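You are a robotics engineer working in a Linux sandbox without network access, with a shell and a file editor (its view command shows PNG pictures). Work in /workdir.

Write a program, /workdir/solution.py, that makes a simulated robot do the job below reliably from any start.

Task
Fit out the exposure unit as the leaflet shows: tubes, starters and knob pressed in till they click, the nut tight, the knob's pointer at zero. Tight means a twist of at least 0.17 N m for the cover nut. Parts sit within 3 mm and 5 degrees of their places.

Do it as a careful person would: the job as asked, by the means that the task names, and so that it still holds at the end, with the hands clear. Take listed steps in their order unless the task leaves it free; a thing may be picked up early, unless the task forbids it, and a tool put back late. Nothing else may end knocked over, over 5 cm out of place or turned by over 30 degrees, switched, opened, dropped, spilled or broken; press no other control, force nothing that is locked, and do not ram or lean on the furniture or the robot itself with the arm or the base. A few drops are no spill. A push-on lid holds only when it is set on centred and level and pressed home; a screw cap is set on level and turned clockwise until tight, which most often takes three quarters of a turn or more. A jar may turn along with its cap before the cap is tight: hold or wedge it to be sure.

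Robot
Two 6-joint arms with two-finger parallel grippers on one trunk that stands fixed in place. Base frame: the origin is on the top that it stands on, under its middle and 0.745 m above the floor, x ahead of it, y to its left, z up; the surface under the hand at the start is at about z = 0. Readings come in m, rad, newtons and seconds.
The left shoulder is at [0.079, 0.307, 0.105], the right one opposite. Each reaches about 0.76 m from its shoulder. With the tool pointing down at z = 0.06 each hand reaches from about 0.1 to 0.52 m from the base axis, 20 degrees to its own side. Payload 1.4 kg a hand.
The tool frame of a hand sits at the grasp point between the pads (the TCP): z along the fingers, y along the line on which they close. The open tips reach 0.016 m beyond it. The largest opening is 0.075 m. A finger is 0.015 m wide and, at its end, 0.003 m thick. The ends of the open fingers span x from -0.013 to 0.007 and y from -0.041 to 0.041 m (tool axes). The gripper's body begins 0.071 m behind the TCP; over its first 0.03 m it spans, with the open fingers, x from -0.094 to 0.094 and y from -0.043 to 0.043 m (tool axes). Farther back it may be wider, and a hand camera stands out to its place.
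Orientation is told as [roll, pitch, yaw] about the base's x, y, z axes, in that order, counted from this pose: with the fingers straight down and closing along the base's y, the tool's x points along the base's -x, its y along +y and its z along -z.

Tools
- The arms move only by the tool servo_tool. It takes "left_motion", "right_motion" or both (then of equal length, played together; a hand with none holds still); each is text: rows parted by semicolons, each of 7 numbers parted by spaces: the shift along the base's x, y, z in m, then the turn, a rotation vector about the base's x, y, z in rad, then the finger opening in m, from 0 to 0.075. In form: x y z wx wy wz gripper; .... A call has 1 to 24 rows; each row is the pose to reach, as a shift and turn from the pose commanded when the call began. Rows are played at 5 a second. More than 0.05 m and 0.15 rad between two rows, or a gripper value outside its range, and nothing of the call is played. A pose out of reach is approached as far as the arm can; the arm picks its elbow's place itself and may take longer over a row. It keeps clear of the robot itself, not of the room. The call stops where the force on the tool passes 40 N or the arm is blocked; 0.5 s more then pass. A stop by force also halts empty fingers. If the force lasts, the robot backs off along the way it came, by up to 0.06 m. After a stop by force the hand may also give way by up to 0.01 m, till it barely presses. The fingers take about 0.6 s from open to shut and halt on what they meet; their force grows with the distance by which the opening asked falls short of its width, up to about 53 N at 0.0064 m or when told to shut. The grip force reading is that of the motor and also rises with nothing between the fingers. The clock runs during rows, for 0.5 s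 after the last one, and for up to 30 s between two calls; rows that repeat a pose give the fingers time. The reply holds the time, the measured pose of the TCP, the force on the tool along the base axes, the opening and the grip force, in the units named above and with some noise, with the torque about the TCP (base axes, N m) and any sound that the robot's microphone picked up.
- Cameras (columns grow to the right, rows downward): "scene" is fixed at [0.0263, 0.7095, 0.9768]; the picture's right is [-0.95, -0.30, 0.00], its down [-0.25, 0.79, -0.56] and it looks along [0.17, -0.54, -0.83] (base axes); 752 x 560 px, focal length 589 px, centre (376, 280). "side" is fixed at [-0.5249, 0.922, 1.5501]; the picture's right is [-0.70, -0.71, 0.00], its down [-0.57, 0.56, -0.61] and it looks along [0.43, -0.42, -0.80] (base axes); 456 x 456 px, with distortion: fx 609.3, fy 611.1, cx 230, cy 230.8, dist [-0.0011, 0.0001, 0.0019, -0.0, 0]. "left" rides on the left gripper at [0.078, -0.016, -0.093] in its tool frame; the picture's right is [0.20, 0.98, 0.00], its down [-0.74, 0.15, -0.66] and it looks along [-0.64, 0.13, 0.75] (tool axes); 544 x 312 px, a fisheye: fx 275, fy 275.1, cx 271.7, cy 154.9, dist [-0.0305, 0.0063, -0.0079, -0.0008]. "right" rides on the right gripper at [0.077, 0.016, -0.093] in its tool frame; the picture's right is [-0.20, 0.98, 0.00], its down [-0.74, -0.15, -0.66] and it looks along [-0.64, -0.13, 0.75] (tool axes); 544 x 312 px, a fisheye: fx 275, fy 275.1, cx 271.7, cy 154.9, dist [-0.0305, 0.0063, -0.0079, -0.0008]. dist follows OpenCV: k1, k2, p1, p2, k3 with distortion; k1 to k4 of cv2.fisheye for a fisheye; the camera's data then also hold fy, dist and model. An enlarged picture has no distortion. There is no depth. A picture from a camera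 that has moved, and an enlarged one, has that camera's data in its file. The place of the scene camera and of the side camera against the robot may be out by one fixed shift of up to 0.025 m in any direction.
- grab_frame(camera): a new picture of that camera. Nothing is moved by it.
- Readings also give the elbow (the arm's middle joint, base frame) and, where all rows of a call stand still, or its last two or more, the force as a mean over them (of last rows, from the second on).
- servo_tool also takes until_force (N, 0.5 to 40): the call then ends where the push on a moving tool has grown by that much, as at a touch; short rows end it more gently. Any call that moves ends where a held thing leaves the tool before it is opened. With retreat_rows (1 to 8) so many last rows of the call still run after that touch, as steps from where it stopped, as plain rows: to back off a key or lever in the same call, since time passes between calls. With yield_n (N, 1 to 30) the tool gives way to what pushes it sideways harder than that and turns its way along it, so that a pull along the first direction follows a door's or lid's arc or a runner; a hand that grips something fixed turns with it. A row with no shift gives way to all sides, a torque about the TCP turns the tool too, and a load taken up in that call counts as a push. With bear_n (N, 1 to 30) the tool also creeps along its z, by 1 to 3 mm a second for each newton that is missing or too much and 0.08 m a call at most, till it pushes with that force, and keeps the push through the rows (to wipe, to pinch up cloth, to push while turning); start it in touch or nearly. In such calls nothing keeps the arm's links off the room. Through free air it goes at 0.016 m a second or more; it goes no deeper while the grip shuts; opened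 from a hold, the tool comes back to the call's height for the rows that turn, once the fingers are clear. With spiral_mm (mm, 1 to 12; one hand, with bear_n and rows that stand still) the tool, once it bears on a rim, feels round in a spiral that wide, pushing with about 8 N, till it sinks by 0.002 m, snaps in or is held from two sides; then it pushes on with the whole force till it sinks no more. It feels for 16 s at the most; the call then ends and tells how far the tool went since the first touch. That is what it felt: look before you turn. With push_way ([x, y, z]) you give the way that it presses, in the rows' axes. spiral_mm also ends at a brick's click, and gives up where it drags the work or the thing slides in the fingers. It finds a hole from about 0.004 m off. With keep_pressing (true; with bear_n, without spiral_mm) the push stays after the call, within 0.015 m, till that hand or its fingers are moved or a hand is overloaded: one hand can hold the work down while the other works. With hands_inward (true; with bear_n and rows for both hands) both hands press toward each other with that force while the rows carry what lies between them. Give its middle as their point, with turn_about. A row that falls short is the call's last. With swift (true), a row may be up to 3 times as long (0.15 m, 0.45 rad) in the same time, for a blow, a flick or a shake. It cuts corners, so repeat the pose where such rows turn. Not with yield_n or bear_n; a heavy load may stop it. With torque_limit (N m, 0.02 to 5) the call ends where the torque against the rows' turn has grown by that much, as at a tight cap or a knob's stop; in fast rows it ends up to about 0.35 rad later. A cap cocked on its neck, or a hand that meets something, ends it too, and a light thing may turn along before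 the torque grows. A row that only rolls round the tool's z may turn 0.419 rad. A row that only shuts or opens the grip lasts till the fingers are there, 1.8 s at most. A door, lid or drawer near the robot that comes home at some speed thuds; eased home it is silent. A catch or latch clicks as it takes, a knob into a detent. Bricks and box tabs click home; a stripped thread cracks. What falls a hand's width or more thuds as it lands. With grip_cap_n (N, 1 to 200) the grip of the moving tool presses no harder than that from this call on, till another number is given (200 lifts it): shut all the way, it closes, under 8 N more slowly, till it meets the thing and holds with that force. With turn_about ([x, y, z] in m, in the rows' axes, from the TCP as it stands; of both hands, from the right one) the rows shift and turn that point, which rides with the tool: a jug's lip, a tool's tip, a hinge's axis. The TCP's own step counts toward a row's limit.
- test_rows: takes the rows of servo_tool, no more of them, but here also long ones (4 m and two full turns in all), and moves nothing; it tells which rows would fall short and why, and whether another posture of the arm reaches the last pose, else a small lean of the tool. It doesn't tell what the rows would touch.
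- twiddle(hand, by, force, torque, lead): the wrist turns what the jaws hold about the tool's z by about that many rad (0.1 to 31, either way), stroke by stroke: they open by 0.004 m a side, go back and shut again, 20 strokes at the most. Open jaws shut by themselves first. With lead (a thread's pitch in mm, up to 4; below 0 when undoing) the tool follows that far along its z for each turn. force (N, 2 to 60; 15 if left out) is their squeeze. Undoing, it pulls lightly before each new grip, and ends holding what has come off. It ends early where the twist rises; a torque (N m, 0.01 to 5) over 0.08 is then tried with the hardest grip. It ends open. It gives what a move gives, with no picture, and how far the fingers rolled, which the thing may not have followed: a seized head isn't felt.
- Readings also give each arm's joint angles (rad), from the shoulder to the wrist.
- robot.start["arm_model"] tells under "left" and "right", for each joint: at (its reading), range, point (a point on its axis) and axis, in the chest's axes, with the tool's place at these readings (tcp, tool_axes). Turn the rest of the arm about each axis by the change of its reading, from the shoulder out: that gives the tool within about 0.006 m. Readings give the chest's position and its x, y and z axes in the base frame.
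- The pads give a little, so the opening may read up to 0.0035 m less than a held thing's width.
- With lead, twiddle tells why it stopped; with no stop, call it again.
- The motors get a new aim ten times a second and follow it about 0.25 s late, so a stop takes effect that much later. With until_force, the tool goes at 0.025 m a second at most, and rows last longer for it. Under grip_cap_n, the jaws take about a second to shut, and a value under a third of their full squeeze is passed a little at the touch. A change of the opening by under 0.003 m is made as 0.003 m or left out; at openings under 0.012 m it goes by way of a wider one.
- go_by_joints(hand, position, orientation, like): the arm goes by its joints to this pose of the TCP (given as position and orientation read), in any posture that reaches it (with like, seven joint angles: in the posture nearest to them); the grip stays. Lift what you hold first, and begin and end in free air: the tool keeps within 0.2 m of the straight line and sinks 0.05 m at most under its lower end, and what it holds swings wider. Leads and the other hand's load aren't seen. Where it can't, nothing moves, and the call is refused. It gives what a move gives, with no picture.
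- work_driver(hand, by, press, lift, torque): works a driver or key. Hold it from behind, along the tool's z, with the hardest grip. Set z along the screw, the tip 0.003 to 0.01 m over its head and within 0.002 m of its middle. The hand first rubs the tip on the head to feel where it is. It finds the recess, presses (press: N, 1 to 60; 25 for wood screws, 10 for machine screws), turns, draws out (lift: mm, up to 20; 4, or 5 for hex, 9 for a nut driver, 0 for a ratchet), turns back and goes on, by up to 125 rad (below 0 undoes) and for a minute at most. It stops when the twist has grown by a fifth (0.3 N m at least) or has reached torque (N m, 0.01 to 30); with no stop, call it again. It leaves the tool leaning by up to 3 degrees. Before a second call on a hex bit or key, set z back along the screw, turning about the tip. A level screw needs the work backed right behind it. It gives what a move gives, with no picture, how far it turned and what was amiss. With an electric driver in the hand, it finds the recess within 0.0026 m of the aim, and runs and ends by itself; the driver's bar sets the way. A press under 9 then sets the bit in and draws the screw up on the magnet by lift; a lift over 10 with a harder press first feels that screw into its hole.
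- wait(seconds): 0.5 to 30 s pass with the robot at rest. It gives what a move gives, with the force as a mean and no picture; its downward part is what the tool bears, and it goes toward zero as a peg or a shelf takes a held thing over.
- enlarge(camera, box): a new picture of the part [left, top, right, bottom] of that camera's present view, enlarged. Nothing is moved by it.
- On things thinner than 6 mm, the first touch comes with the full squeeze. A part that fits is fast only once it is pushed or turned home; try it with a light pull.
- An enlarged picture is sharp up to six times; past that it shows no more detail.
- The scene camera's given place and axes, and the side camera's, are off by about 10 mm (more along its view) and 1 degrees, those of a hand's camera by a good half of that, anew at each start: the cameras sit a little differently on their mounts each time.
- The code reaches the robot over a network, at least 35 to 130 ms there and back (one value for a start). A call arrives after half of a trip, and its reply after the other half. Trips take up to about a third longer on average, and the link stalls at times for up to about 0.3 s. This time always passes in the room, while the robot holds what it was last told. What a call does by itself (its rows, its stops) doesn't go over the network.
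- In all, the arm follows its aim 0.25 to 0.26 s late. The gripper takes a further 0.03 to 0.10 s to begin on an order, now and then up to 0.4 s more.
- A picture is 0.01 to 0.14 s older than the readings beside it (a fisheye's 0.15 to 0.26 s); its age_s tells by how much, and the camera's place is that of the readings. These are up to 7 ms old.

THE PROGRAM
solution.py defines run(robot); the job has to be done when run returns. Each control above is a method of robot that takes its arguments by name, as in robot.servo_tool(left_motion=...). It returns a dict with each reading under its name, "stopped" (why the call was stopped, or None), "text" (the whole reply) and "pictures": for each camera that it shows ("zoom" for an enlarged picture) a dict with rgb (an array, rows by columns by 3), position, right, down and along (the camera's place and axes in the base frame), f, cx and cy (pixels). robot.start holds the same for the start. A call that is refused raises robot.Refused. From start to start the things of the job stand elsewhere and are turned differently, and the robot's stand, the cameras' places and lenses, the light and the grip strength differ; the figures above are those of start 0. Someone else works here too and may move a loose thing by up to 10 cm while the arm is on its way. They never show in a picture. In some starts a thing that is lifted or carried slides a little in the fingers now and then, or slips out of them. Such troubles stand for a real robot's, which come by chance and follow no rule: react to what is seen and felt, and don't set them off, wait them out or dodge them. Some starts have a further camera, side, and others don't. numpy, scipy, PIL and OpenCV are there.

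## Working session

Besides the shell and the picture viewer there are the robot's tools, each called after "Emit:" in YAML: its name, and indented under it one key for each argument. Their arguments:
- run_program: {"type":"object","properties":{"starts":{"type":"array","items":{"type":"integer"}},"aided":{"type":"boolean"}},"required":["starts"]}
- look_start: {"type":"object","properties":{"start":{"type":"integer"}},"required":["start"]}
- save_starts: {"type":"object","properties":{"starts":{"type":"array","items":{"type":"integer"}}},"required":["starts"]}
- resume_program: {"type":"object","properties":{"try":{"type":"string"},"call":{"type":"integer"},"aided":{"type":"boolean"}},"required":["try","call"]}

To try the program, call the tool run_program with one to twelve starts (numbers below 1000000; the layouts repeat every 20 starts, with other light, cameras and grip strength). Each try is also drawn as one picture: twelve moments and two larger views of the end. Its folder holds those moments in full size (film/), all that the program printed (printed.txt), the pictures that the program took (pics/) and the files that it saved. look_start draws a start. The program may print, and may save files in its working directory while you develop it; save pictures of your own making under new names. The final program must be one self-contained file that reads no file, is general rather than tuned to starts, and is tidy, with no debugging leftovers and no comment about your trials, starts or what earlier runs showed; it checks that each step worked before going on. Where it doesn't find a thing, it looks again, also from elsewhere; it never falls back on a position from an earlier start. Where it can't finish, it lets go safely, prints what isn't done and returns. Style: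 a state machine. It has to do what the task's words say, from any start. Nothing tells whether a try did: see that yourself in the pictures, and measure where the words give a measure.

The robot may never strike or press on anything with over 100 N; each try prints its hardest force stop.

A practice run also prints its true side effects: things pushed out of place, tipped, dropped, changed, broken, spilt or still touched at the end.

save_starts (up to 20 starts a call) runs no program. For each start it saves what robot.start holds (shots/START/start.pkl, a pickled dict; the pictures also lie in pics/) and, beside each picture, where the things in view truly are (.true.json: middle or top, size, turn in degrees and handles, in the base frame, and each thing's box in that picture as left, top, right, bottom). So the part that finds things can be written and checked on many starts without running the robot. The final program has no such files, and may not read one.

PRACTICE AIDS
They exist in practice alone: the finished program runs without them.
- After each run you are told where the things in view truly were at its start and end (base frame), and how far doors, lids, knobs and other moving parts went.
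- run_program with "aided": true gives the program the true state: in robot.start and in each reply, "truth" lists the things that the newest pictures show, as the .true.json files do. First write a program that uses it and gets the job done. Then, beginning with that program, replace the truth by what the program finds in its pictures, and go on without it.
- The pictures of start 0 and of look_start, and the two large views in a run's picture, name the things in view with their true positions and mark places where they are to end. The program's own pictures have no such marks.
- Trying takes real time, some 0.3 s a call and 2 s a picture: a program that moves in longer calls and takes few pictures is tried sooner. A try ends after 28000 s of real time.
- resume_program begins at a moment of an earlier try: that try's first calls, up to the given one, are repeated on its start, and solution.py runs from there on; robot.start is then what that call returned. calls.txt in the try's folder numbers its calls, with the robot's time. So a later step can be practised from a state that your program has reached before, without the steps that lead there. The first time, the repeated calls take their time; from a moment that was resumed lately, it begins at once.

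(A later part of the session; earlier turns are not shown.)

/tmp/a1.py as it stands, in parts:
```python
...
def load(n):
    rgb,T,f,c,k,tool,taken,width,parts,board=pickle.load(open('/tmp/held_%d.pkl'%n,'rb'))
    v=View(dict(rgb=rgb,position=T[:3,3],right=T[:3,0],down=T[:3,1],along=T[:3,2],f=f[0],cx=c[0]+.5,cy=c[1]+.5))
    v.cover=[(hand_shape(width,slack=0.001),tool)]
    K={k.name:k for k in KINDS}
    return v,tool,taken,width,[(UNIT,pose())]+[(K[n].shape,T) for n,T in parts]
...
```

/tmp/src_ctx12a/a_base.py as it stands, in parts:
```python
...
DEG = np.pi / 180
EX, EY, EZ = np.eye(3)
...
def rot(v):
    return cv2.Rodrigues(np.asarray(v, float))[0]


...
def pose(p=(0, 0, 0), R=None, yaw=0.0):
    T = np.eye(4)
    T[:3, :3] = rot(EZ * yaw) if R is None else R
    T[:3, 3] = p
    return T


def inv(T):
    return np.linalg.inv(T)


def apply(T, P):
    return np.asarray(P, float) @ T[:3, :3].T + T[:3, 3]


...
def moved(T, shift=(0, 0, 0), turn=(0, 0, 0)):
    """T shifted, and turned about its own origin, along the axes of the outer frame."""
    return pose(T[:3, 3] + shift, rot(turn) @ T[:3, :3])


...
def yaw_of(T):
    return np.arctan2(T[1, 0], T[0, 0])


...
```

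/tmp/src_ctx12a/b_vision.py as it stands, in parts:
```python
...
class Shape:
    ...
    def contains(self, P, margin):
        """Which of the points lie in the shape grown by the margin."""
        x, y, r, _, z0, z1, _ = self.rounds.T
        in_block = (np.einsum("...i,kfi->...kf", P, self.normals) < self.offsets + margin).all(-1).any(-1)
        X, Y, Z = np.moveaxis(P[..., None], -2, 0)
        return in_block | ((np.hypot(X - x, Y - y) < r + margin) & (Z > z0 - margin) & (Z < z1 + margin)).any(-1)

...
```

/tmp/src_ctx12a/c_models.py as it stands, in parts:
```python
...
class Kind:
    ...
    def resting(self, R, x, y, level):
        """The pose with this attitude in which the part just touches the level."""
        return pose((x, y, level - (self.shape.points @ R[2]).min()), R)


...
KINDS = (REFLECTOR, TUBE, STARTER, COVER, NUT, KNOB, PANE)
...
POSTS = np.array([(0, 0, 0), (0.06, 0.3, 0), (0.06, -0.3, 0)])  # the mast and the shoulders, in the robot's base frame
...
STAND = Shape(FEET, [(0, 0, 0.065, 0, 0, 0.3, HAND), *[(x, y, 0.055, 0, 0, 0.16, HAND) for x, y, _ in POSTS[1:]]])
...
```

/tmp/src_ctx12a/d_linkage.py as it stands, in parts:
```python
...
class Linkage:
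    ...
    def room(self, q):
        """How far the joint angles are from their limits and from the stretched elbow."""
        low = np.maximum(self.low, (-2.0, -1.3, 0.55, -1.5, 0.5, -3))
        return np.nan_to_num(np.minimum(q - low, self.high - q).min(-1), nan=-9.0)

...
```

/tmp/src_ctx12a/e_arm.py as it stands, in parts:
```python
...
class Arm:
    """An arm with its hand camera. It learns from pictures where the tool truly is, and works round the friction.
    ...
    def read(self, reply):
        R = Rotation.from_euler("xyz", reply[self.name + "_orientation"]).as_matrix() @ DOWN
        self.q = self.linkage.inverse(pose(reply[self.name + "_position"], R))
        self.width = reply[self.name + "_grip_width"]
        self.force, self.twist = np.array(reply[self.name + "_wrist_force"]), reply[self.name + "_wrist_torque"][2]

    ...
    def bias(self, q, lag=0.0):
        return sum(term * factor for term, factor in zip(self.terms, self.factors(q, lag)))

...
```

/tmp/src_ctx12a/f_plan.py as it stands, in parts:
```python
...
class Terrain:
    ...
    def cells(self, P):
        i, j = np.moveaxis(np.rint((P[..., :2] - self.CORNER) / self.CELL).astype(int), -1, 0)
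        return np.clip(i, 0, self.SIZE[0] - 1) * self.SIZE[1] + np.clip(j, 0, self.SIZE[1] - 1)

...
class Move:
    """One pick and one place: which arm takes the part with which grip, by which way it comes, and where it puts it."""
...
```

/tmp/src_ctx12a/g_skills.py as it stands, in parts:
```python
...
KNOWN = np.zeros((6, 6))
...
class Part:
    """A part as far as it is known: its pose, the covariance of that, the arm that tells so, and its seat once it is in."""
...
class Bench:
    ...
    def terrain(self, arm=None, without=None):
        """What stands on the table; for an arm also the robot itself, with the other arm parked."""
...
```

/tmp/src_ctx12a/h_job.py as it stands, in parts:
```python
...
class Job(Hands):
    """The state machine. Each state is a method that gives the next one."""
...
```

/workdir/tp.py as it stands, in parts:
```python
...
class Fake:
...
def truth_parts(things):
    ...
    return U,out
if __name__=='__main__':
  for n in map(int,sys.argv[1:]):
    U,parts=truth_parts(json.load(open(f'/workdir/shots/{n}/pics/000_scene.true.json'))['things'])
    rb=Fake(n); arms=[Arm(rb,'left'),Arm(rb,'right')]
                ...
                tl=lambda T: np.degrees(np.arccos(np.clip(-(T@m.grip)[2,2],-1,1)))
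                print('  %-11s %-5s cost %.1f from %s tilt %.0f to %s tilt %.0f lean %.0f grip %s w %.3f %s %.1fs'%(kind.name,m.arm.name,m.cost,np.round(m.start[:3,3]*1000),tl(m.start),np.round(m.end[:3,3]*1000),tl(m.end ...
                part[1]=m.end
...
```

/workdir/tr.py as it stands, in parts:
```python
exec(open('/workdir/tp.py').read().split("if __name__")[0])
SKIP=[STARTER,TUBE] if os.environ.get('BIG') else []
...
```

Emit:
run_program:
  starts: [4,6,7,9,14,15,16,19,0,18,17,12]
  aided: true

```text
start 4: the program ran to its end; ended at 413 s after 128 calls; force stops 0; side effects: none; picture: runs/020_start4/film.png
truly, at the start (base frame, m): reflector middle [0.538, -0.217, 0.021], turned -93.0 degrees; timer cover middle [0.195, 0.077, 0.022], turned 178.0 degrees; framed pane middle [0.462, 0.486, 0.018], turned -90.0 degrees; cover nut middle [0.213, -0.055, 0.017], turned 100.0 degrees; timer knob middle [0.186, -0.244, 0.018], turned -122.0 degrees; ultraviolet tube middle [0.216, 0.475, 0.028], turned -90.0 degrees; lamp starter middle [0.287, -0.071, 0.02], turned -155.0 degrees; ultraviolet tube middle [0.252, 0.475, 0.028], turned -90.0 degrees; lamp starter middle [0.316, -0.118, 0.02], turned -179.0 degrees; ultraviolet tube middle [0.288, 0.475, 0.028], turned -90.0 degrees; lamp starter middle [0.291, -0.198, 0.02], turned -44.0 degrees; ultraviolet tube middle [0.324, 0.475, 0.028], turned -90.0 degrees; lamp starter middle [0.344, -0.288, 0.02], turned -38.0 degrees; tube rest middle [0.27, 0.475, 0.018], turned -90.0 degrees; exposure unit middle [0.38, 0.15, 0.042], turned -90.0 degrees; exposure unit job board middle [0.47, 0.15, 0.005], turned -90.0 degrees
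truly, at the end (base frame, m): reflector middle [0.591, -0.212, 0.021], turned -93.0 degrees; timer cover middle [0.195, 0.077, 0.022], turned 178.0 degrees; framed pane middle [0.462, 0.486, 0.018], turned -90.0 degrees; cover nut middle [0.213, -0.055, 0.017], turned 100.0 degrees; timer knob middle [0.186, -0.244, 0.018], turned -122.0 degrees; ultraviolet tube middle [0.216, 0.475, 0.028], turned -90.0 degrees; lamp starter middle [0.287, -0.071, 0.02], turned -155.0 degrees; ultraviolet tube middle [0.252, 0.475, 0.028], turned -90.0 degrees; lamp starter middle [0.316, -0.118, 0.02], turned -179.0 degrees; ultraviolet tube middle [0.288, 0.475, 0.028], turned -90.0 degrees; lamp starter middle [0.291, -0.198, 0.02], turned -44.0 degrees; ultraviolet tube middle [0.324, 0.475, 0.028], turned -90.0 degrees; lamp starter middle [0.344, -0.288, 0.02], turned -38.0 degrees; tube rest middle [0.27, 0.475, 0.018], turned -90.0 degrees; exposure unit middle [0.38, 0.15, 0.042], turned -90.0 degrees; exposure unit job board middle [0.47, 0.15, 0.005], turned -90.0 degrees
Setback: the reflector is not where it was.
Setback: no way was found to grip the reflector.
Setback: no way was found to grip the reflector.
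Setback: no way was found to grip the reflector.
Setback: no way was found to grip the reflector.
Setback: no way was found to grip the reflector.
Setback: no way was found to grip the reflector.
Setback: no way was found to grip the reflector.
Setback: no way was found to grip the reflector.
Setback: no way was found to grip the reflector.
Not fitted: reflector (1), tube (4), starter (4), timer cover (1), nut (1), knob (1), pane (1)
calls 128 t 413 cpu 118 mem 328

start 6: the program ran to its end; ended at 1524 s after 670 calls; force stops 0; side effects: none; picture: runs/020_start6/film.png
truly, at the start (base frame, m): reflector middle [0.452, -0.167, 0.021], turned 54.0 degrees; timer cover middle [0.39, 0.033, 0.022], turned -90.0 degrees; framed pane middle [0.439, 0.615, 0.018], turned -4.0 degrees; cover nut middle [0.158, -0.027, 0.017], turned -172.0 degrees; timer knob middle [0.185, -0.125, 0.018], turned -160.0 degrees; ultraviolet tube middle [0.166, 0.575, 0.028], turned -90.0 degrees; lamp starter middle [0.251, 0.037, 0.02], turned 136.0 degrees; ultraviolet tube middle [0.202, 0.575, 0.028], turned -90.0 degrees; lamp starter middle [0.278, -0.057, 0.02], turned 72.0 degrees; ultraviolet tube middle [0.238, 0.575, 0.028], turned -90.0 degrees; lamp starter middle [0.253, -0.191, 0.02], turned 88.0 degrees; ultraviolet tube middle [0.274, 0.575, 0.028], turned -90.0 degrees; lamp starter middle [0.201, -0.292, 0.011], turned -87.0 degrees; exposure unit job board middle [0.42, 0.25, 0.005], turned -90.0 degrees; exposure unit middle [0.33, 0.25, 0.042], turned -90.0 degrees; exposure unit leaflet middle [0.601, 0.25, 0.142], turned -90.0 degrees
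truly, at the end (base frame, m): reflector middle [0.33, 0.291, 0.027], turned -91.0 degrees; timer cover middle [0.329, 0.128, 0.069], turned -90.0 degrees; framed pane middle [0.329, 0.29, 0.065], turned -90.0 degrees; cover nut middle [0.33, 0.128, 0.072], turned -161.0 degrees; timer knob middle [0.273, 0.127, 0.073], turned -88.0 degrees; ultraviolet tube middle [0.397, 0.291, 0.037], turned 90.0 degrees; lamp starter middle [0.399, 0.128, 0.035], turned 171.0 degrees; ultraviolet tube middle [0.359, 0.291, 0.037], turned 90.0 degrees; lamp starter middle [0.354, 0.128, 0.035], turned -114.0 degrees; ultraviolet tube middle [0.301, 0.291, 0.037], turned 90.0 degrees; lamp starter middle [0.306, 0.128, 0.035], turned -26.0 degrees; ultraviolet tube middle [0.263, 0.291, 0.037], turned -90.0 degrees; lamp starter middle [0.261, 0.128, 0.035], turned -115.0 degrees; tube rest middle [0.22, 0.575, 0.018], turned -90.0 degrees; exposure unit middle [0.33, 0.25, 0.042], turned -90.0 degrees; exposure unit job board middle [0.42, 0.25, 0.005], turned -90.0 degrees
The exposure unit is fitted out.
calls 670 t 1524 cpu 211 mem 326

start 7: the program ran to its end; ended at 1582 s after 689 calls; force stops 0; side effects: none; picture: runs/020_start7/film.png
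truly, at the start (base frame, m): reflector middle [0.485, -0.359, 0.021], turned 150.0 degrees; timer cover middle [0.44, -0.167, 0.022], turned -90.0 degrees; framed pane middle [0.497, 0.429, 0.018], turned -163.0 degrees; cover nut middle [0.175, -0.063, 0.01], turned -33.0 degrees; timer knob middle [0.235, -0.325, 0.018], turned -160.0 degrees; ultraviolet tube middle [0.216, 0.375, 0.028], turned -90.0 degrees; lamp starter middle [0.263, -0.215, 0.02], turned 134.0 degrees; ultraviolet tube middle [0.252, 0.375, 0.028], turned -90.0 degrees; lamp starter middle [0.313, -0.279, 0.02], turned 67.0 degrees; ultraviolet tube middle [0.288, 0.375, 0.028], turned -90.0 degrees; lamp starter middle [0.295, -0.333, 0.027], turned -90.0 degrees; ultraviolet tube middle [0.324, 0.375, 0.028], turned -90.0 degrees; lamp starter middle [0.284, -0.379, 0.02], turned 108.0 degrees; tube rest middle [0.27, 0.375, 0.018], turned -90.0 degrees; exposure unit middle [0.38, 0.05, 0.042], turned -90.0 degrees; exposure unit job board middle [0.47, 0.05, 0.005], turned -90.0 degrees
truly, at the end (base frame, m): reflector middle [0.38, 0.092, 0.027], turned -90.0 degrees; timer cover middle [0.38, -0.072, 0.069], turned -90.0 degrees; framed pane middle [0.381, 0.092, 0.065], turned 90.0 degrees; cover nut middle [0.38, -0.072, 0.072], turned 94.0 degrees; timer knob middle [0.324, -0.071, 0.073], turned -90.0 degrees; ultraviolet tube middle [0.447, 0.091, 0.037], turned 90.0 degrees; lamp starter middle [0.356, -0.072, 0.035], turned -179.0 degrees; ultraviolet tube middle [0.351, 0.091, 0.037], turned 90.0 degrees; lamp starter middle [0.449, -0.072, 0.035], turned -179.0 degrees; ultraviolet tube middle [0.409, 0.091, 0.037], turned 90.0 degrees; lamp starter middle [0.311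, -0.072, 0.035], turned -135.0 degrees; ultraviolet tube middle [0.313, 0.091, 0.037], turned 90.0 degrees; lamp starter middle [0.404, -0.072, 0.035], turned -156.0 degrees; tube rest middle [0.27, 0.375, 0.018], turned -90.0 degrees; exposure unit middle [0.38, 0.05, 0.042], turned -90.0 degrees
Setback: the right arm was stopped: stopped in row 6 (right hand): the held thing left the tool; the commanded pose is now the measured one.
Setback: the nut is not where it was.
The exposure unit is fitted out.
calls 689 t 1582 cpu 219 mem 201

start 9: the program ran to its end; ended at 1438 s after 627 calls; force stops 0; side effects: none; picture: runs/020_start9/film.png
truly, at the start (base frame, m): reflector middle [0.503, -0.334, 0.021], turned -97.0 degrees; timer cover middle [0.44, -0.167, 0.022], turned -90.0 degrees; framed pane middle [0.506, 0.451, 0.018], turned -166.0 degrees; cover nut middle [0.203, -0.161, 0.017], turned 140.0 degrees; timer knob middle [0.241, -0.295, 0.018], turned -145.0 degrees; ultraviolet tube middle [0.216, 0.375, 0.028], turned -90.0 degrees; lamp starter middle [0.26, -0.161, 0.02], turned -169.0 degrees; ultraviolet tube middle [0.252, 0.375, 0.028], turned -90.0 degrees; lamp starter middle [0.337, -0.241, 0.02], turned -154.0 degrees; ultraviolet tube middle [0.288, 0.375, 0.028], turned -90.0 degrees; lamp starter middle [0.295, -0.333, 0.027], turned -90.0 degrees; ultraviolet tube middle [0.324, 0.375, 0.028], turned -90.0 degrees; lamp starter middle [0.26, -0.38, 0.02], turned 117.0 degrees; tube rest middle [0.27, 0.375, 0.018], turned -90.0 degrees; exposure unit middle [0.38, 0.05, 0.042], turned -90.0 degrees; exposure unit job board middle [0.47, 0.05, 0.005], turned -90.0 degrees
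truly, at the end (base frame, m): reflector middle [0.382, 0.091, 0.027], turned -90.0 degrees; timer cover middle [0.38, -0.071, 0.069], turned -90.0 degrees; framed pane middle [0.381, 0.09, 0.065], turned 90.0 degrees; cover nut middle [0.38, -0.072, 0.072], turned -13.0 degrees; timer knob middle [0.324, -0.071, 0.073], turned -90.0 degrees; ultraviolet tube middle [0.447, 0.091, 0.037], turned 90.0 degrees; lamp starter middle [0.449, -0.072, 0.035], turned 179.0 degrees; ultraviolet tube middle [0.351, 0.091, 0.037], turned 90.0 degrees; lamp starter middle [0.404, -0.072, 0.035], turned 166.0 degrees; ultraviolet tube middle [0.313, 0.091, 0.037], turned 90.0 degrees; lamp starter middle [0.311, -0.072, 0.035], turned -151.0 degrees; ultraviolet tube middle [0.409, 0.091, 0.037], turned 90.0 degrees; lamp starter middle [0.356, -0.072, 0.035], turned -12.0 degrees; tube rest middle [0.272, 0.375, 0.018], turned -90.0 degrees; exposure unit middle [0.38, 0.05, 0.042], turned -90.0 degrees; exposure unit job board middle [0.47, 0.05, 0.005], turned -90.0 degrees
The exposure unit is fitted out.
calls 627 t 1438 cpu 202 mem 210

start 14: the program ran to its end; ended at 1655 s after 699 calls; force stops 0; side effects: none; picture: runs/020_start14/film.png
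truly, at the start (base frame, m): reflector middle [0.44, -0.295, 0.021], turned 61.0 degrees; timer cover middle [0.39, -0.117, 0.022], turned -90.0 degrees; framed pane middle [0.44, 0.486, 0.018], turned 69.0 degrees; cover nut middle [0.217, -0.129, 0.017], turned 88.0 degrees; timer knob middle [0.162, -0.246, 0.018], turned -68.0 degrees; ultraviolet tube middle [0.166, 0.425, 0.028], turned -90.0 degrees; lamp starter middle [0.265, -0.153, 0.02], turned 169.0 degrees; ultraviolet tube middle [0.202, 0.425, 0.028], turned -90.0 degrees; lamp starter middle [0.281, -0.205, 0.02], turned 149.0 degrees; ultraviolet tube middle [0.238, 0.425, 0.028], turned -90.0 degrees; lamp starter middle [0.236, -0.307, 0.02], turned 114.0 degrees; ultraviolet tube middle [0.274, 0.425, 0.028], turned -90.0 degrees; lamp starter middle [0.24, -0.357, 0.02], turned 174.0 degrees; tube rest middle [0.22, 0.425, 0.018], turned -90.0 degrees; exposure unit middle [0.33, 0.1, 0.042], turned -90.0 degrees; exposure unit job board middle [0.42, 0.1, 0.005], turned -90.0 degrees
truly, at the end (base frame, m): reflector middle [0.329, 0.142, 0.027], turned 90.0 degrees; timer cover middle [0.329, -0.022, 0.069], turned -90.0 degrees; framed pane middle [0.33, 0.141, 0.065], turned -90.0 degrees; cover nut middle [0.33, -0.022, 0.072], turned -27.0 degrees; timer knob middle [0.273, -0.021, 0.073], turned -88.0 degrees; ultraviolet tube middle [0.263, 0.141, 0.037], turned 90.0 degrees; lamp starter middle [0.354, -0.022, 0.035], turned -140.0 degrees; ultraviolet tube middle [0.397, 0.141, 0.037], turned 90.0 degrees; lamp starter middle [0.306, -0.022, 0.035], turned -171.0 degrees; ultraviolet tube middle [0.359, 0.141, 0.037], turned 90.0 degrees; lamp starter middle [0.399, -0.022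, 0.035], turned -170.0 degrees; ultraviolet tube middle [0.301, 0.141, 0.037], turned 90.0 degrees; lamp starter middle [0.261, -0.022, 0.035], turned -170.0 degrees; tube rest middle [0.22, 0.425, 0.018], turned -90.0 degrees; exposure unit middle [0.33, 0.1, 0.042], turned -90.0 degrees; exposure unit job board middle [0.42, 0.1, 0.005], turned -90.0 degrees
Setback: the nut is not where it was.
The exposure unit is fitted out.
calls 699 t 1655 cpu 239 mem 199

start 15: the program ran to its end; ended at 1692 s after 728 calls; force stops 0; side effects: none; picture: runs/020_start15/film.png
truly, at the start (base frame, m): reflector middle [0.458, -0.184, 0.021], turned 94.0 degrees; timer cover middle [0.44, 0.033, 0.022], turned -90.0 degrees; framed pane middle [0.462, 0.586, 0.018], turned -90.0 degrees; cover nut middle [0.172, 0.034, 0.011], turned 91.0 degrees; timer knob middle [0.236, -0.094, 0.018], turned 156.0 degrees; ultraviolet tube middle [0.216, 0.575, 0.028], turned -90.0 degrees; lamp starter middle [0.251, 0.036, 0.02], turned -140.0 degrees; ultraviolet tube middle [0.252, 0.575, 0.028], turned -90.0 degrees; lamp starter middle [0.295, -0.079, 0.027], turned -90.0 degrees; ultraviolet tube middle [0.288, 0.575, 0.028], turned -90.0 degrees; lamp starter middle [0.295, -0.133, 0.027], turned -90.0 degrees; ultraviolet tube middle [0.324, 0.575, 0.028], turned -90.0 degrees; lamp starter middle [0.284, -0.183, 0.02], turned -84.0 degrees; exposure unit middle [0.38, 0.25, 0.042], turned -90.0 degrees; exposure unit job board middle [0.47, 0.25, 0.005], turned -90.0 degrees; exposure unit leaflet middle [0.651, 0.25, 0.142], turned -90.0 degrees
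truly, at the end (base frame, m): reflector middle [0.381, 0.292, 0.027], turned -90.0 degrees; timer cover middle [0.381, 0.128, 0.069], turned -90.0 degrees; framed pane middle [0.381, 0.29, 0.065], turned -90.0 degrees; cover nut middle [0.38, 0.128, 0.072], turned -50.0 degrees; timer knob middle [0.325, 0.128, 0.073], turned -90.0 degrees; ultraviolet tube middle [0.313, 0.291, 0.037], turned 90.0 degrees; lamp starter middle [0.404, 0.128, 0.035], turned -64.0 degrees; ultraviolet tube middle [0.351, 0.291, 0.037], turned 90.0 degrees; lamp starter middle [0.311, 0.128, 0.035], turned -75.0 degrees; ultraviolet tube middle [0.409, 0.291, 0.037], turned 90.0 degrees; lamp starter middle [0.356, 0.128, 0.035], turned -63.0 degrees; ultraviolet tube middle [0.447, 0.291, 0.037], turned 90.0 degrees; lamp starter middle [0.449, 0.128, 0.035], turned -78.0 degrees; tube rest middle [0.27, 0.575, 0.018], turned -90.0 degrees; exposure unit middle [0.38, 0.25, 0.042], turned -90.0 degrees; exposure unit job board middle [0.47, 0.25, 0.005], turned -90.0 degrees
Setback: the timer cover is not where it was.
The exposure unit is fitted out.
calls 728 t 1692 cpu 229 mem 326

start 16: the program ran to its end; ended at 1852 s after 834 calls; force stops 0; side effects: none; picture: runs/020_start16/film.png
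truly, at the start (base frame, m): reflector middle [0.483, -0.2, 0.021], turned 92.0 degrees; timer cover middle [0.44, 0.033, 0.022], turned -90.0 degrees; framed pane middle [0.515, 0.61, 0.018], turned -91.0 degrees; cover nut middle [0.216, -0.03, 0.017], turned -113.0 degrees; timer knob middle [0.208, -0.139, 0.018], turned 5.0 degrees; ultraviolet tube middle [0.216, 0.575, 0.028], turned -90.0 degrees; lamp starter middle [0.268, 0.006, 0.02], turned -144.0 degrees; ultraviolet tube middle [0.252, 0.575, 0.028], turned -90.0 degrees; lamp starter middle [0.295, -0.079, 0.027], turned -90.0 degrees; ultraviolet tube middle [0.288, 0.575, 0.028], turned -90.0 degrees; lamp starter middle [0.302, -0.117, 0.02], turned -149.0 degrees; ultraviolet tube middle [0.324, 0.575, 0.028], turned -90.0 degrees; lamp starter middle [0.288, -0.171, 0.02], turned 43.0 degrees; exposure unit middle [0.38, 0.25, 0.042], turned -90.0 degrees; exposure unit job board middle [0.47, 0.25, 0.005], turned -90.0 degrees; exposure unit leaflet middle [0.651, 0.25, 0.142], turned -90.0 degrees
truly, at the end (base frame, m): reflector middle [0.379, 0.29, 0.027], turned 90.0 degrees; timer cover middle [0.381, 0.128, 0.069], turned -90.0 degrees; framed pane middle [0.38, 0.291, 0.065], turned -90.0 degrees; cover nut middle [0.381, 0.128, 0.072], turned -137.0 degrees; timer knob middle [0.325, 0.128, 0.073], turned -90.0 degrees; ultraviolet tube middle [0.41, 0.291, 0.037], turned -90.0 degrees; lamp starter middle [0.357, 0.128, 0.035], turned -60.0 degrees; ultraviolet tube middle [0.448, 0.291, 0.037], turned 90.0 degrees; lamp starter middle [0.312, 0.128, 0.035], turned -29.0 degrees; ultraviolet tube middle [0.314, 0.291, 0.037], turned 90.0 degrees; lamp starter middle [0.405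, 0.128, 0.035], turned -152.0 degrees; ultraviolet tube middle [0.352, 0.291, 0.037], turned -90.0 degrees; lamp starter middle [0.45, 0.128, 0.035], turned 152.0 degrees; tube rest middle [0.269, 0.575, 0.018], turned -90.0 degrees; exposure unit middle [0.381, 0.25, 0.042], turned -90.0 degrees; exposure unit job board middle [0.47, 0.25, 0.005], turned -90.0 degrees
Setback: the starter is not where it was.
Setback: the starter is not where it was.
Setback: the left arm was stopped: stopped in row 8 (left hand): the held thing left the tool; the commanded pose is now the measured one.
Setback: the left arm was stopped: stopped in row 24 (left hand): the held thing left the tool; the commanded pose is now the measured one.
The exposure unit is fitted out.
calls 834 t 1852 cpu 252 mem 329

start 19: the program ran to its end; ended at 1578 s after 664 calls; force stops 0; side effects: none; picture: runs/020_start19/film.png
truly, at the start (base frame, m): reflector middle [0.463, -0.196, 0.021], turned 88.0 degrees; timer cover middle [0.178, 0.03, 0.021], turned -165.0 degrees; framed pane middle [0.504, 0.651, 0.018], turned -72.0 degrees; cover nut middle [0.164, -0.103, 0.011], turned 88.0 degrees; timer knob middle [0.25, -0.148, 0.018], turned 57.0 degrees; ultraviolet tube middle [0.216, 0.575, 0.028], turned -90.0 degrees; lamp starter middle [0.29, 0.005, 0.02], turned 167.0 degrees; ultraviolet tube middle [0.252, 0.575, 0.028], turned -90.0 degrees; lamp starter middle [0.267, -0.059, 0.02], turned -122.0 degrees; ultraviolet tube middle [0.288, 0.575, 0.028], turned -90.0 degrees; lamp starter middle [0.295, -0.133, 0.027], turned -90.0 degrees; ultraviolet tube middle [0.324, 0.575, 0.028], turned -90.0 degrees; lamp starter middle [0.295, -0.187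, 0.027], turned -90.0 degrees; exposure unit middle [0.38, 0.25, 0.042], turned -90.0 degrees; exposure unit job board middle [0.47, 0.25, 0.005], turned -90.0 degrees; exposure unit leaflet middle [0.651, 0.25, 0.142], turned -90.0 degrees
truly, at the end (base frame, m): reflector middle [0.38, 0.29, 0.027], turned -90.0 degrees; timer cover middle [0.381, 0.127, 0.069], turned -90.0 degrees; framed pane middle [0.38, 0.291, 0.065], turned -90.0 degrees; cover nut middle [0.381, 0.128, 0.072], turned -128.0 degrees; timer knob middle [0.325, 0.128, 0.073], turned -92.0 degrees; ultraviolet tube middle [0.313, 0.291, 0.037], turned 90.0 degrees; lamp starter middle [0.45, 0.128, 0.035], turned -13.0 degrees; ultraviolet tube middle [0.447, 0.291, 0.037], turned 90.0 degrees; lamp starter middle [0.312, 0.128, 0.035], turned -28.0 degrees; ultraviolet tube middle [0.351, 0.291, 0.037], turned -90.0 degrees; lamp starter middle [0.405, 0.128, 0.035], turned -60.0 degrees; ultraviolet tube middle [0.409, 0.291, 0.037], turned 90.0 degrees; lamp starter middle [0.357, 0.128, 0.035], turned -151.0 degrees; tube rest middle [0.27, 0.575, 0.018], turned -90.0 degrees; exposure unit middle [0.38, 0.25, 0.042], turned -90.0 degrees; exposure unit job board middle [0.47, 0.25, 0.005], turned -90.0 degrees
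The exposure unit is fitted out.
calls 664 t 1578 cpu 211 mem 329

start 0: the program ran to its end; ended at 1670 s after 710 calls; force stops 0; side effects: none; picture: runs/020_start0/film.png
truly, at the start (base frame, m): reflector middle [0.472, -0.3, 0.021], turned -106.0 degrees; timer cover middle [0.39, -0.117, 0.022], turned -90.0 degrees; framed pane middle [0.506, 0.464, 0.018], turned -87.0 degrees; cover nut middle [0.177, -0.223, 0.017], turned 39.0 degrees; timer knob middle [0.198, -0.288, 0.018], turned -22.0 degrees; ultraviolet tube middle [0.166, 0.425, 0.028], turned -90.0 degrees; lamp starter middle [0.289, -0.208, 0.02], turned -168.0 degrees; ultraviolet tube middle [0.202, 0.425, 0.028], turned -90.0 degrees; lamp starter middle [0.245, -0.229, 0.027], turned -90.0 degrees; ultraviolet tube middle [0.238, 0.425, 0.028], turned -90.0 degrees; lamp starter middle [0.248, -0.268, 0.02], turned -114.0 degrees; ultraviolet tube middle [0.274, 0.425, 0.028], turned -90.0 degrees; lamp starter middle [0.233, -0.361, 0.02], turned 162.0 degrees; tube rest middle [0.22, 0.425, 0.018], turned -90.0 degrees; exposure unit job board middle [0.42, 0.1, 0.005], turned -90.0 degrees; exposure unit middle [0.33, 0.1, 0.042], turned -90.0 degrees
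truly, at the end (base frame, m): reflector middle [0.33, 0.141, 0.027], turned -90.0 degrees; timer cover middle [0.329, -0.022, 0.069], turned -90.0 degrees; framed pane middle [0.329, 0.14, 0.065], turned 90.0 degrees; cover nut middle [0.33, -0.022, 0.072], turned -147.0 degrees; timer knob middle [0.273, -0.022, 0.073], turned -91.0 degrees; ultraviolet tube middle [0.263, 0.141, 0.037], turned 90.0 degrees; lamp starter middle [0.261, -0.022, 0.035], turned -170.0 degrees; ultraviolet tube middle [0.301, 0.141, 0.037], turned 90.0 degrees; lamp starter middle [0.306, -0.022, 0.035], turned 145.0 degrees; ultraviolet tube middle [0.359, 0.141, 0.037], turned 90.0 degrees; lamp starter middle [0.399, -0.022, 0.035], turned -174.0 degrees; ultraviolet tube middle [0.397, 0.141, 0.037], turned 90.0 degrees; lamp starter middle [0.354, -0.022, 0.035], turned 174.0 degrees; tube rest middle [0.219, 0.425, 0.018], turned -90.0 degrees; exposure unit middle [0.33, 0.1, 0.042], turned -90.0 degrees; exposure unit job board middle [0.42, 0.1, 0.005], turned -90.0 degrees
Setback: the starter is not where it was.
Setback: the starter is not where it was.
The exposure unit is fitted out.
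calls 710 t 1670 cpu 240 mem 196

start 18: the program ran to its end; ended at 1800 s after 743 calls; force stops 0; side effects: none; picture: runs/020_start18/film.png
truly, at the start (base frame, m): reflector middle [0.431, -0.345, 0.021], turned -64.0 degrees; timer cover middle [0.39, -0.117, 0.022], turned -90.0 degrees; framed pane middle [0.412, 0.436, 0.018], turned -90.0 degrees; cover nut middle [0.147, -0.224, 0.017], turned -165.0 degrees; timer knob middle [0.185, -0.275, 0.018], turned -160.0 degrees; ultraviolet tube middle [0.166, 0.425, 0.028], turned -90.0 degrees; lamp starter middle [0.204, -0.152, 0.02], turned 138.0 degrees; ultraviolet tube middle [0.202, 0.425, 0.028], turned -90.0 degrees; lamp starter middle [0.267, -0.174, 0.02], turned -3.0 degrees; ultraviolet tube middle [0.238, 0.425, 0.028], turned -90.0 degrees; lamp starter middle [0.274, -0.252, 0.02], turned -122.0 degrees; ultraviolet tube middle [0.274, 0.425, 0.028], turned -90.0 degrees; lamp starter middle [0.264, -0.326, 0.02], turned 85.0 degrees; tube rest middle [0.22, 0.425, 0.018], turned -90.0 degrees; exposure unit middle [0.33, 0.1, 0.042], turned -90.0 degrees; exposure unit job board middle [0.42, 0.1, 0.005], turned -90.0 degrees
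truly, at the end (base frame, m): reflector middle [0.329, 0.142, 0.027], turned 90.0 degrees; timer cover middle [0.329, -0.021, 0.069], turned -90.0 degrees; framed pane middle [0.331, 0.142, 0.065], turned 90.0 degrees; cover nut middle [0.33, -0.022, 0.072], turned 107.0 degrees; timer knob middle [0.273, -0.022, 0.073], turned -91.0 degrees; ultraviolet tube middle [0.263, 0.141, 0.037], turned 90.0 degrees; lamp starter middle [0.306, -0.022, 0.035], turned -178.0 degrees; ultraviolet tube middle [0.359, 0.141, 0.037], turned 90.0 degrees; lamp starter middle [0.399, -0.022, 0.035], turned -179.0 degrees; ultraviolet tube middle [0.301, 0.141, 0.037], turned 90.0 degrees; lamp starter middle [0.261, -0.022, 0.035], turned -167.0 degrees; ultraviolet tube middle [0.397, 0.141, 0.037], turned 90.0 degrees; lamp starter middle [0.354, -0.022, 0.035], turned -166.0 degrees; tube rest middle [0.22, 0.425, 0.018], turned -90.0 degrees; exposure unit middle [0.33, 0.1, 0.042], turned -90.0 degrees; exposure unit job board middle [0.42, 0.1, 0.005], turned -90.0 degrees
Setback: the right arm was stopped: stopped in row 1 (right hand): the held thing left the tool; the commanded pose is now the measured one.
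The exposure unit is fitted out.
calls 743 t 1800 cpu 239 mem 197

start 17: the program ran to its end; ended at 1669 s after 734 calls; force stops 0; side effects: none; picture: runs/020_start17/film.png
truly, at the start (base frame, m): reflector middle [0.485, -0.187, 0.021], turned 145.0 degrees; timer cover middle [0.44, 0.033, 0.022], turned -90.0 degrees; framed pane middle [0.462, 0.586, 0.018], turned -90.0 degrees; cover nut middle [0.195, -0.09, 0.017], turned 92.0 degrees; timer knob middle [0.241, -0.135, 0.018], turned -67.0 degrees; ultraviolet tube middle [0.216, 0.575, 0.028], turned -90.0 degrees; lamp starter middle [0.298, -0.038, 0.02], turned -143.0 degrees; ultraviolet tube middle [0.252, 0.575, 0.028], turned -90.0 degrees; lamp starter middle [0.295, -0.079, 0.027], turned -90.0 degrees; ultraviolet tube middle [0.288, 0.575, 0.028], turned -90.0 degrees; lamp starter middle [0.311, -0.149, 0.02], turned 44.0 degrees; ultraviolet tube middle [0.324, 0.575, 0.028], turned -90.0 degrees; lamp starter middle [0.323, -0.19, 0.02], turned -5.0 degrees; exposure unit middle [0.38, 0.25, 0.042], turned -90.0 degrees; exposure unit job board middle [0.47, 0.25, 0.005], turned -90.0 degrees; exposure unit leaflet middle [0.651, 0.25, 0.142], turned -90.0 degrees
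truly, at the end (base frame, m): reflector middle [0.381, 0.292, 0.027], turned 90.0 degrees; timer cover middle [0.38, 0.128, 0.069], turned -90.0 degrees; framed pane middle [0.381, 0.293, 0.065], turned -90.0 degrees; cover nut middle [0.38, 0.129, 0.072], turned 122.0 degrees; timer knob middle [0.324, 0.128, 0.073], turned -91.0 degrees; ultraviolet tube middle [0.41, 0.292, 0.037], turned -90.0 degrees; lamp starter middle [0.356, 0.129, 0.035], turned -15.0 degrees; ultraviolet tube middle [0.314, 0.292, 0.037], turned 90.0 degrees; lamp starter middle [0.311, 0.129, 0.035], turned -44.0 degrees; ultraviolet tube middle [0.448, 0.292, 0.037], turned -90.0 degrees; lamp starter middle [0.449, 0.129, 0.035], turned 177.0 degrees; ultraviolet tube middle [0.352, 0.292, 0.037], turned -90.0 degrees; lamp starter middle [0.404, 0.129, 0.035], turned 165.0 degrees; tube rest middle [0.27, 0.575, 0.018], turned -90.0 degrees; exposure unit middle [0.38, 0.251, 0.042], turned -90.0 degrees; exposure unit job board middle [0.47, 0.25, 0.005], turned -90.0 degrees
Setback: the knob does not go in.
The exposure unit is fitted out.
calls 734 t 1668 cpu 230 mem 327

start 12: the program ran to its end; ended at 1665 s after 723 calls; force stops 0; side effects: none; picture: runs/020_start12/film.png
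truly, at the start (base frame, m): reflector middle [0.389, -0.3, 0.021], turned -96.0 degrees; timer cover middle [0.39, -0.117, 0.022], turned -90.0 degrees; framed pane middle [0.457, 0.51, 0.018], turned -23.0 degrees; cover nut middle [0.162, -0.219, 0.017], turned 125.0 degrees; timer knob middle [0.139, -0.323, 0.018], turned -9.0 degrees; ultraviolet tube middle [0.166, 0.425, 0.028], turned -90.0 degrees; lamp starter middle [0.211, -0.104, 0.02], turned 73.0 degrees; ultraviolet tube middle [0.202, 0.425, 0.028], turned -90.0 degrees; lamp starter middle [0.219, -0.228, 0.02], turned 55.0 degrees; ultraviolet tube middle [0.238, 0.425, 0.028], turned -90.0 degrees; lamp starter middle [0.245, -0.283, 0.027], turned -90.0 degrees; ultraviolet tube middle [0.274, 0.425, 0.028], turned -90.0 degrees; lamp starter middle [0.202, -0.34, 0.02], turned 173.0 degrees; tube rest middle [0.22, 0.425, 0.018], turned -90.0 degrees; exposure unit middle [0.33, 0.1, 0.042], turned -90.0 degrees; exposure unit job board middle [0.42, 0.1, 0.005], turned -90.0 degrees
truly, at the end (base frame, m): reflector middle [0.33, 0.142, 0.027], turned -90.0 degrees; timer cover middle [0.33, -0.021, 0.069], turned -90.0 degrees; framed pane middle [0.331, 0.141, 0.065], turned -90.0 degrees; cover nut middle [0.33, -0.022, 0.072], turned -88.0 degrees; timer knob middle [0.274, -0.021, 0.073], turned -91.0 degrees; ultraviolet tube middle [0.397, 0.141, 0.037], turned 90.0 degrees; lamp starter middle [0.354, -0.022, 0.035], turned -135.0 degrees; ultraviolet tube middle [0.301, 0.141, 0.037], turned 90.0 degrees; lamp starter middle [0.261, -0.022, 0.035], turned 177.0 degrees; ultraviolet tube middle [0.359, 0.141, 0.037], turned 90.0 degrees; lamp starter middle [0.306, -0.022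, 0.035], turned 176.0 degrees; ultraviolet tube middle [0.263, 0.141, 0.037], turned 90.0 degrees; lamp starter middle [0.399, -0.022, 0.035], turned -124.0 degrees; tube rest middle [0.22, 0.425, 0.018], turned -90.0 degrees; exposure unit middle [0.33, 0.1, 0.042], turned -90.0 degrees; exposure unit job board middle [0.42, 0.1, 0.005], turned -90.0 degrees
Setback: the starter is not where it was.
The exposure unit is fitted out.
calls 723 t 1665 cpu 227 mem 199
```

```bash
cd /workdir; cat > /tmp/m1.py <<'E'
exec(open('/workdir/tp.py').read().split("if __name__")[0])
Arm.would_reach=lambda a,p,o: a.room(p).min()>=0
Job.travel=lambda *a: None
rng=np.random.default_rng(int(sys.argv[3]) if sys.argv[3:] else 0); kind=globals()[sys.argv[1]]; bad=tot=0
for n in range(20):
  U,parts=truth_parts(json.load(open(f'/workdir/shots/{n}/pics/000_scene.true.json'))['things'])
  b=Job(Fake(n)); b.parts=[Part(k,T,KNOWN,None) for k,T in parts]
  def put(a,links): a.q=links-a.bias(links); a.q=links-a.bias(a.q); a.aim=a.q.copy()
  for a in b.arms: a.base=pose(-U); put(a,a.parked)
  for k in KINDS[:KINDS.index(kind)]:
      for part,s in zip([p for p in b.parts if p.kind is k],k.seats): part.T=s; part.seat=s
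  mine=[p for p in b.parts if p.kind is kind]
  if not mine: continue
  done=0
  for trial in range(200):
    part=mine[rng.integers(len(mine))]; T0=part.T; ter=b.terrain(without=part)
    T=moved(T0,rot(EZ*rng.uniform(0,6.3))@EX*rng.uniform(0.04,0.1))
    P=apply(T,kind.cloud); lv=ter.maps[0.002][ter.cells(P)].max()
    stand=apply(b.arms[0].base,POSTS)
    if lv>0 or STAND.contains(apply(inv(b.arms[0].base),P),0.005).any(): continue
    part.T=kind.resting(T[:3,:3],*T[:2,3],lv); t0=time.time()
    m=Move(b,part,kind.seats); tot+=1
    if m.cost>15: bad+=np.isinf(m.cost); print(n,kind.name,'at base',((part.T[:3,3]+U)*1000).round(),'yaw %.0f up %.0f'%(yaw_of(T)/DEG,T[2,2]),'cost %.1f'%m.cost,flush=True)
    part.T=T0; done+=1
    if done==int(sys.argv[2]): break
print(kind.name,bad,'of',tot)
E
(python3 /tmp/m1.py REFLECTOR 4 > /tmp/m_r.txt; python3 /tmp/m1.py COVER 4 >> /tmp/m_r.txt) & python3 /tmp/m1.py PANE 3; wait; cat /tmp/m_r.txt
```

```text
pane 0 of 60
2 reflector at base [ 567. -276.   21.] yaw 70 up 1 cost 17.2
4 reflector at base [ 627. -259.   21.] yaw -3 up 1 cost inf
4 reflector at base [ 629. -209.   21.] yaw -3 up 1 cost inf
8 reflector at base [ 500. -353.   21.] yaw -18 up 1 cost inf
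8 reflector at base [ 527. -298.   21.] yaw -18 up 1 cost inf
8 reflector at base [ 396. -308.   21.] yaw -18 up 1 cost inf
8 reflector at base [ 496. -322.   21.] yaw -18 up 1 cost inf
9 reflector at base [ 565. -330.   21.] yaw -7 up 1 cost inf
9 reflector at base [ 548. -350.   21.] yaw -7 up 1 cost inf
9 reflector at base [ 532. -366.   21.] yaw -7 up 1 cost 38.4
10 reflector at base [ 567. -356.   21.] yaw 180 up 1 cost inf
11 reflector at base [ 559. -197.   21.] yaw 107 up 1 cost 21.1
11 reflector at base [ 513. -204.   21.] yaw 107 up 1 cost 20.3
11 reflector at base [ 454. -184.   21.] yaw 107 up 1 cost 20.6
11 reflector at base [ 478. -162.   21.] yaw 107 up 1 cost 19.9
16 reflector at base [ 566. -164.   21.] yaw -178 up 1 cost inf
reflector 10 of 80
4 timer cover at base [123.   8.  13.] yaw -92 up 1 cost 39.5
timer cover 0 of 80
```

```bash
cd /workdir; for s in 7 14 15 16 0 18 17 12; do echo == $s; grep -n "TROUBLE" runs/020_start$s/log.txt | cut -c1-150; awk '/TROUBLE/{f=1} f&&/NOTE/{print; f=0}' runs/020_start$s/log.txt | cut -c1-160; done; grep -h "SITS.*pane" runs/020_start*/log.txt; grep -h -B8 "SITS.*pane" runs/020_start*/log.txt | grep "fit.*pane" | cut -c1-110; grep -c "SITS False" runs/020_start*/log.txt
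```

```text
== 7
60:[67] TROUBLE Trouble('the right arm was stopped: stopped in row 6 (right hand): the held thing left the tool; the commanded pose is now the measure
497:[461] TROUBLE Trouble('the nut is not where it was')
[77]  NOTE reflector (106.8 -414.1 12.0) up 1.00 sup 0.66 shown 0.93 truth-est (1.2 4.1 -0.0) yaw 151.0 tilt 0
[467]  NOTE nut (-205.2 -115.0 0.6) up 0.97 sup 0.76 shown 1.00 truth-est (0.2 2.0 0.4) yaw -33.0 tilt 15
== 14
506:[467] TROUBLE Trouble('the nut is not where it was')
[480]  NOTE nut (-149.6 -264.8 8.0) up 1.00 sup 0.69 shown 1.00 truth-est (0.6 0.8 -0.0) yaw 85.0 tilt 0
== 15
460:[449] TROUBLE Trouble('the timer cover is not where it was')
[457]  NOTE timer cover (-34.7 -225.2 13.0) up 1.00 sup 0.62 shown 1.00 truth-est (-0.3 0.2 -0.0) yaw -90.0 tilt 0
== 16
373:[369] TROUBLE Trouble('the starter is not where it was')
439:[432] TROUBLE Trouble('the starter is not where it was')
626:[657] TROUBLE Trouble('the left arm was stopped: stopped in row 8 (left hand): the held thing left the tool; the commanded pose is now the measure
650:[688] TROUBLE Trouble('the left arm was stopped: stopped in row 24 (left hand): the held thing left the tool; the commanded pose is now the measur
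[377]  NOTE starter (-9.8 -440.5 10.6) up -0.00 sup 0.83 shown 1.00 truth-est (0.8 1.5 0.4) yaw -165.0 tilt 90
[441]  NOTE starter (-161.1 -432.2 10.6) up -0.00 sup 0.85 shown 0.98 truth-est (1.1 -0.8 0.4) yaw 122.0 tilt 90
[667]  NOTE nut (0.2 -122.6 62.8) up 1.00 sup 0.77 shown 0.98 truth-est (-0.2 0.6 0.2) yaw -128.0 tilt 0
[697]  NOTE nut (-0.4 -122.1 62.4) up 1.00 sup 0.76 shown 1.00 truth-est (0.4 0.1 0.6) yaw -131.0 tilt 0
== 0
241:[224] TROUBLE Trouble('the starter is not where it was')
306:[292] TROUBLE Trouble('the starter is not where it was')
[234]  NOTE starter (-157.7 -268.4 17.0) up 1.00 sup 0.76 shown 1.00 truth-est (-1.3 0.4 1.0) yaw -95.0 tilt 0
[299]  NOTE starter (-58.4 -313.4 10.6) up 0.00 sup 0.75 shown 1.00 truth-est (-0.6 0.4 0.4) yaw -127.0 tilt 90
== 18
598:[625] TROUBLE Trouble('the right arm was stopped: stopped in row 1 (right hand): the held thing left the tool; the commanded pose is now the measu
[634]  NOTE nut (0.1 -122.7 63.4) up 1.00 sup 0.73 shown 1.00 truth-est (-0.1 0.7 -0.4) yaw 109.0 tilt 0
== 17
627:[628] TROUBLE Trouble('the knob does not go in')
[647]  NOTE knob (-49.5 -216.2 9.0) up 1.00 sup 0.81 shown 1.00 truth-est (0.5 0.2 -0.0) yaw -127.0 tilt 0
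== 12
236:[229] TROUBLE Trouble('the starter is not where it was')
[238]  NOTE starter (-28.0 -321.2 17.0) up 1.00 sup 0.85 shown 1.00 truth-est (2.0 0.2 1.0) yaw -109.0 tilt 0
[708]   SITS True pane truth-est (-1.0 -1.0 0.0) yaw 90.0 tilt 0
[721]   SITS True pane truth-est (1.0 -0.0 0.0) yaw -90.0 tilt 0
[697]   SITS True pane truth-est (0.0 -0.0 0.0) yaw -90.0 tilt 0
[726]   SITS True pane truth-est (1.0 -1.0 0.0) yaw -90.0 tilt 0
[832]   SITS True pane truth-est (-1.0 -0.0 0.0) yaw -90.0 tilt 0
[732]   SITS True pane truth-est (1.0 1.0 0.0) yaw -90.0 tilt 0
[741]   SITS True pane truth-est (1.0 1.0 0.0) yaw 90.0 tilt 0
[662]   SITS True pane truth-est (0.0 -0.0 0.0) yaw -90.0 tilt 0
[668]   SITS True pane truth-est (-1.0 -1.0 0.0) yaw -90.0 tilt 0
[687]   SITS True pane truth-est (1.0 1.0 0.0) yaw 90.0 tilt 0
[625]   SITS True pane truth-est (1.0 -1.0 0.0) yaw 90.0 tilt 0
[708]   fit f0708_185_pane sup 0.65 n 406 moved (-1.0 -1.0 -0.1)(-0.1 0.3 -0.0) pri (3.0 3.0 3.1) post (0.2 0.
[721]   fit f0721_185_pane sup 0.60 n 430 moved (0.5 -0.0 0.7)(-0.1 0.4 -0.0) pri (3.0 3.0 3.1) post (0.2 0.3 
[697]   fit f0697_186_pane sup 0.60 n 433 moved (-1.0 -0.6 0.5)(0.0 -0.0 0.2) pri (3.0 3.0 3.1) post (0.2 0.4 
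[726]   fit f0726_188_pane sup 0.61 n 407 moved (-0.1 -0.3 -0.2)(-0.5 0.3 -0.0) pri (3.0 3.1 3.1) post (0.2 0.
[832]   fit f0832_204_pane sup 0.70 n 385 moved (-0.7 0.2 0.2)(-0.3 0.3 0.1) pri (3.0 3.0 3.1) post (0.3 0.3 0
[732]   fit f0732_208_pane sup 0.66 n 416 moved (0.3 0.8 0.4)(-0.1 0.3 0.1) pri (3.0 3.0 3.1) post (0.3 0.3 0.
[741]   fit f0741_186_pane sup 0.62 n 435 moved (0.1 1.1 0.4)(-0.2 0.3 0.0) pri (3.0 3.0 3.1) post (0.2 0.3 0.
[662]   fit f0662_175_pane sup 0.64 n 404 moved (-0.6 -0.2 0.3)(-0.2 0.3 0.4) pri (3.0 3.1 3.1) post (0.3 0.2 
[668]   fit f0668_179_pane sup 0.61 n 344 moved (-2.2 -0.8 1.1)(-0.3 -0.4 -0.2) pri (3.0 3.0 3.0) post (0.2 0.
[687]   fit f0687_186_pane sup 0.60 n 480 moved (0.3 1.0 0.2)(0.0 0.3 0.0) pri (3.0 3.0 3.1) post (0.2 0.3 0.6
[625]   fit f0625_173_pane sup 0.65 n 491 moved (0.1 -0.4 0.1)(-0.0 0.2 -0.0) pri (3.0 3.0 3.1) post (0.2 0.3 
runs/020_start0/log.txt:0
runs/020_start12/log.txt:0
runs/020_start14/log.txt:0
runs/020_start15/log.txt:0
runs/020_start16/log.txt:0
runs/020_start17/log.txt:0
runs/020_start18/log.txt:0
runs/020_start19/log.txt:0
runs/020_start4/log.txt:0
runs/020_start6/log.txt:0
runs/020_start7/log.txt:0
runs/020_start9/log.txt:0
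```

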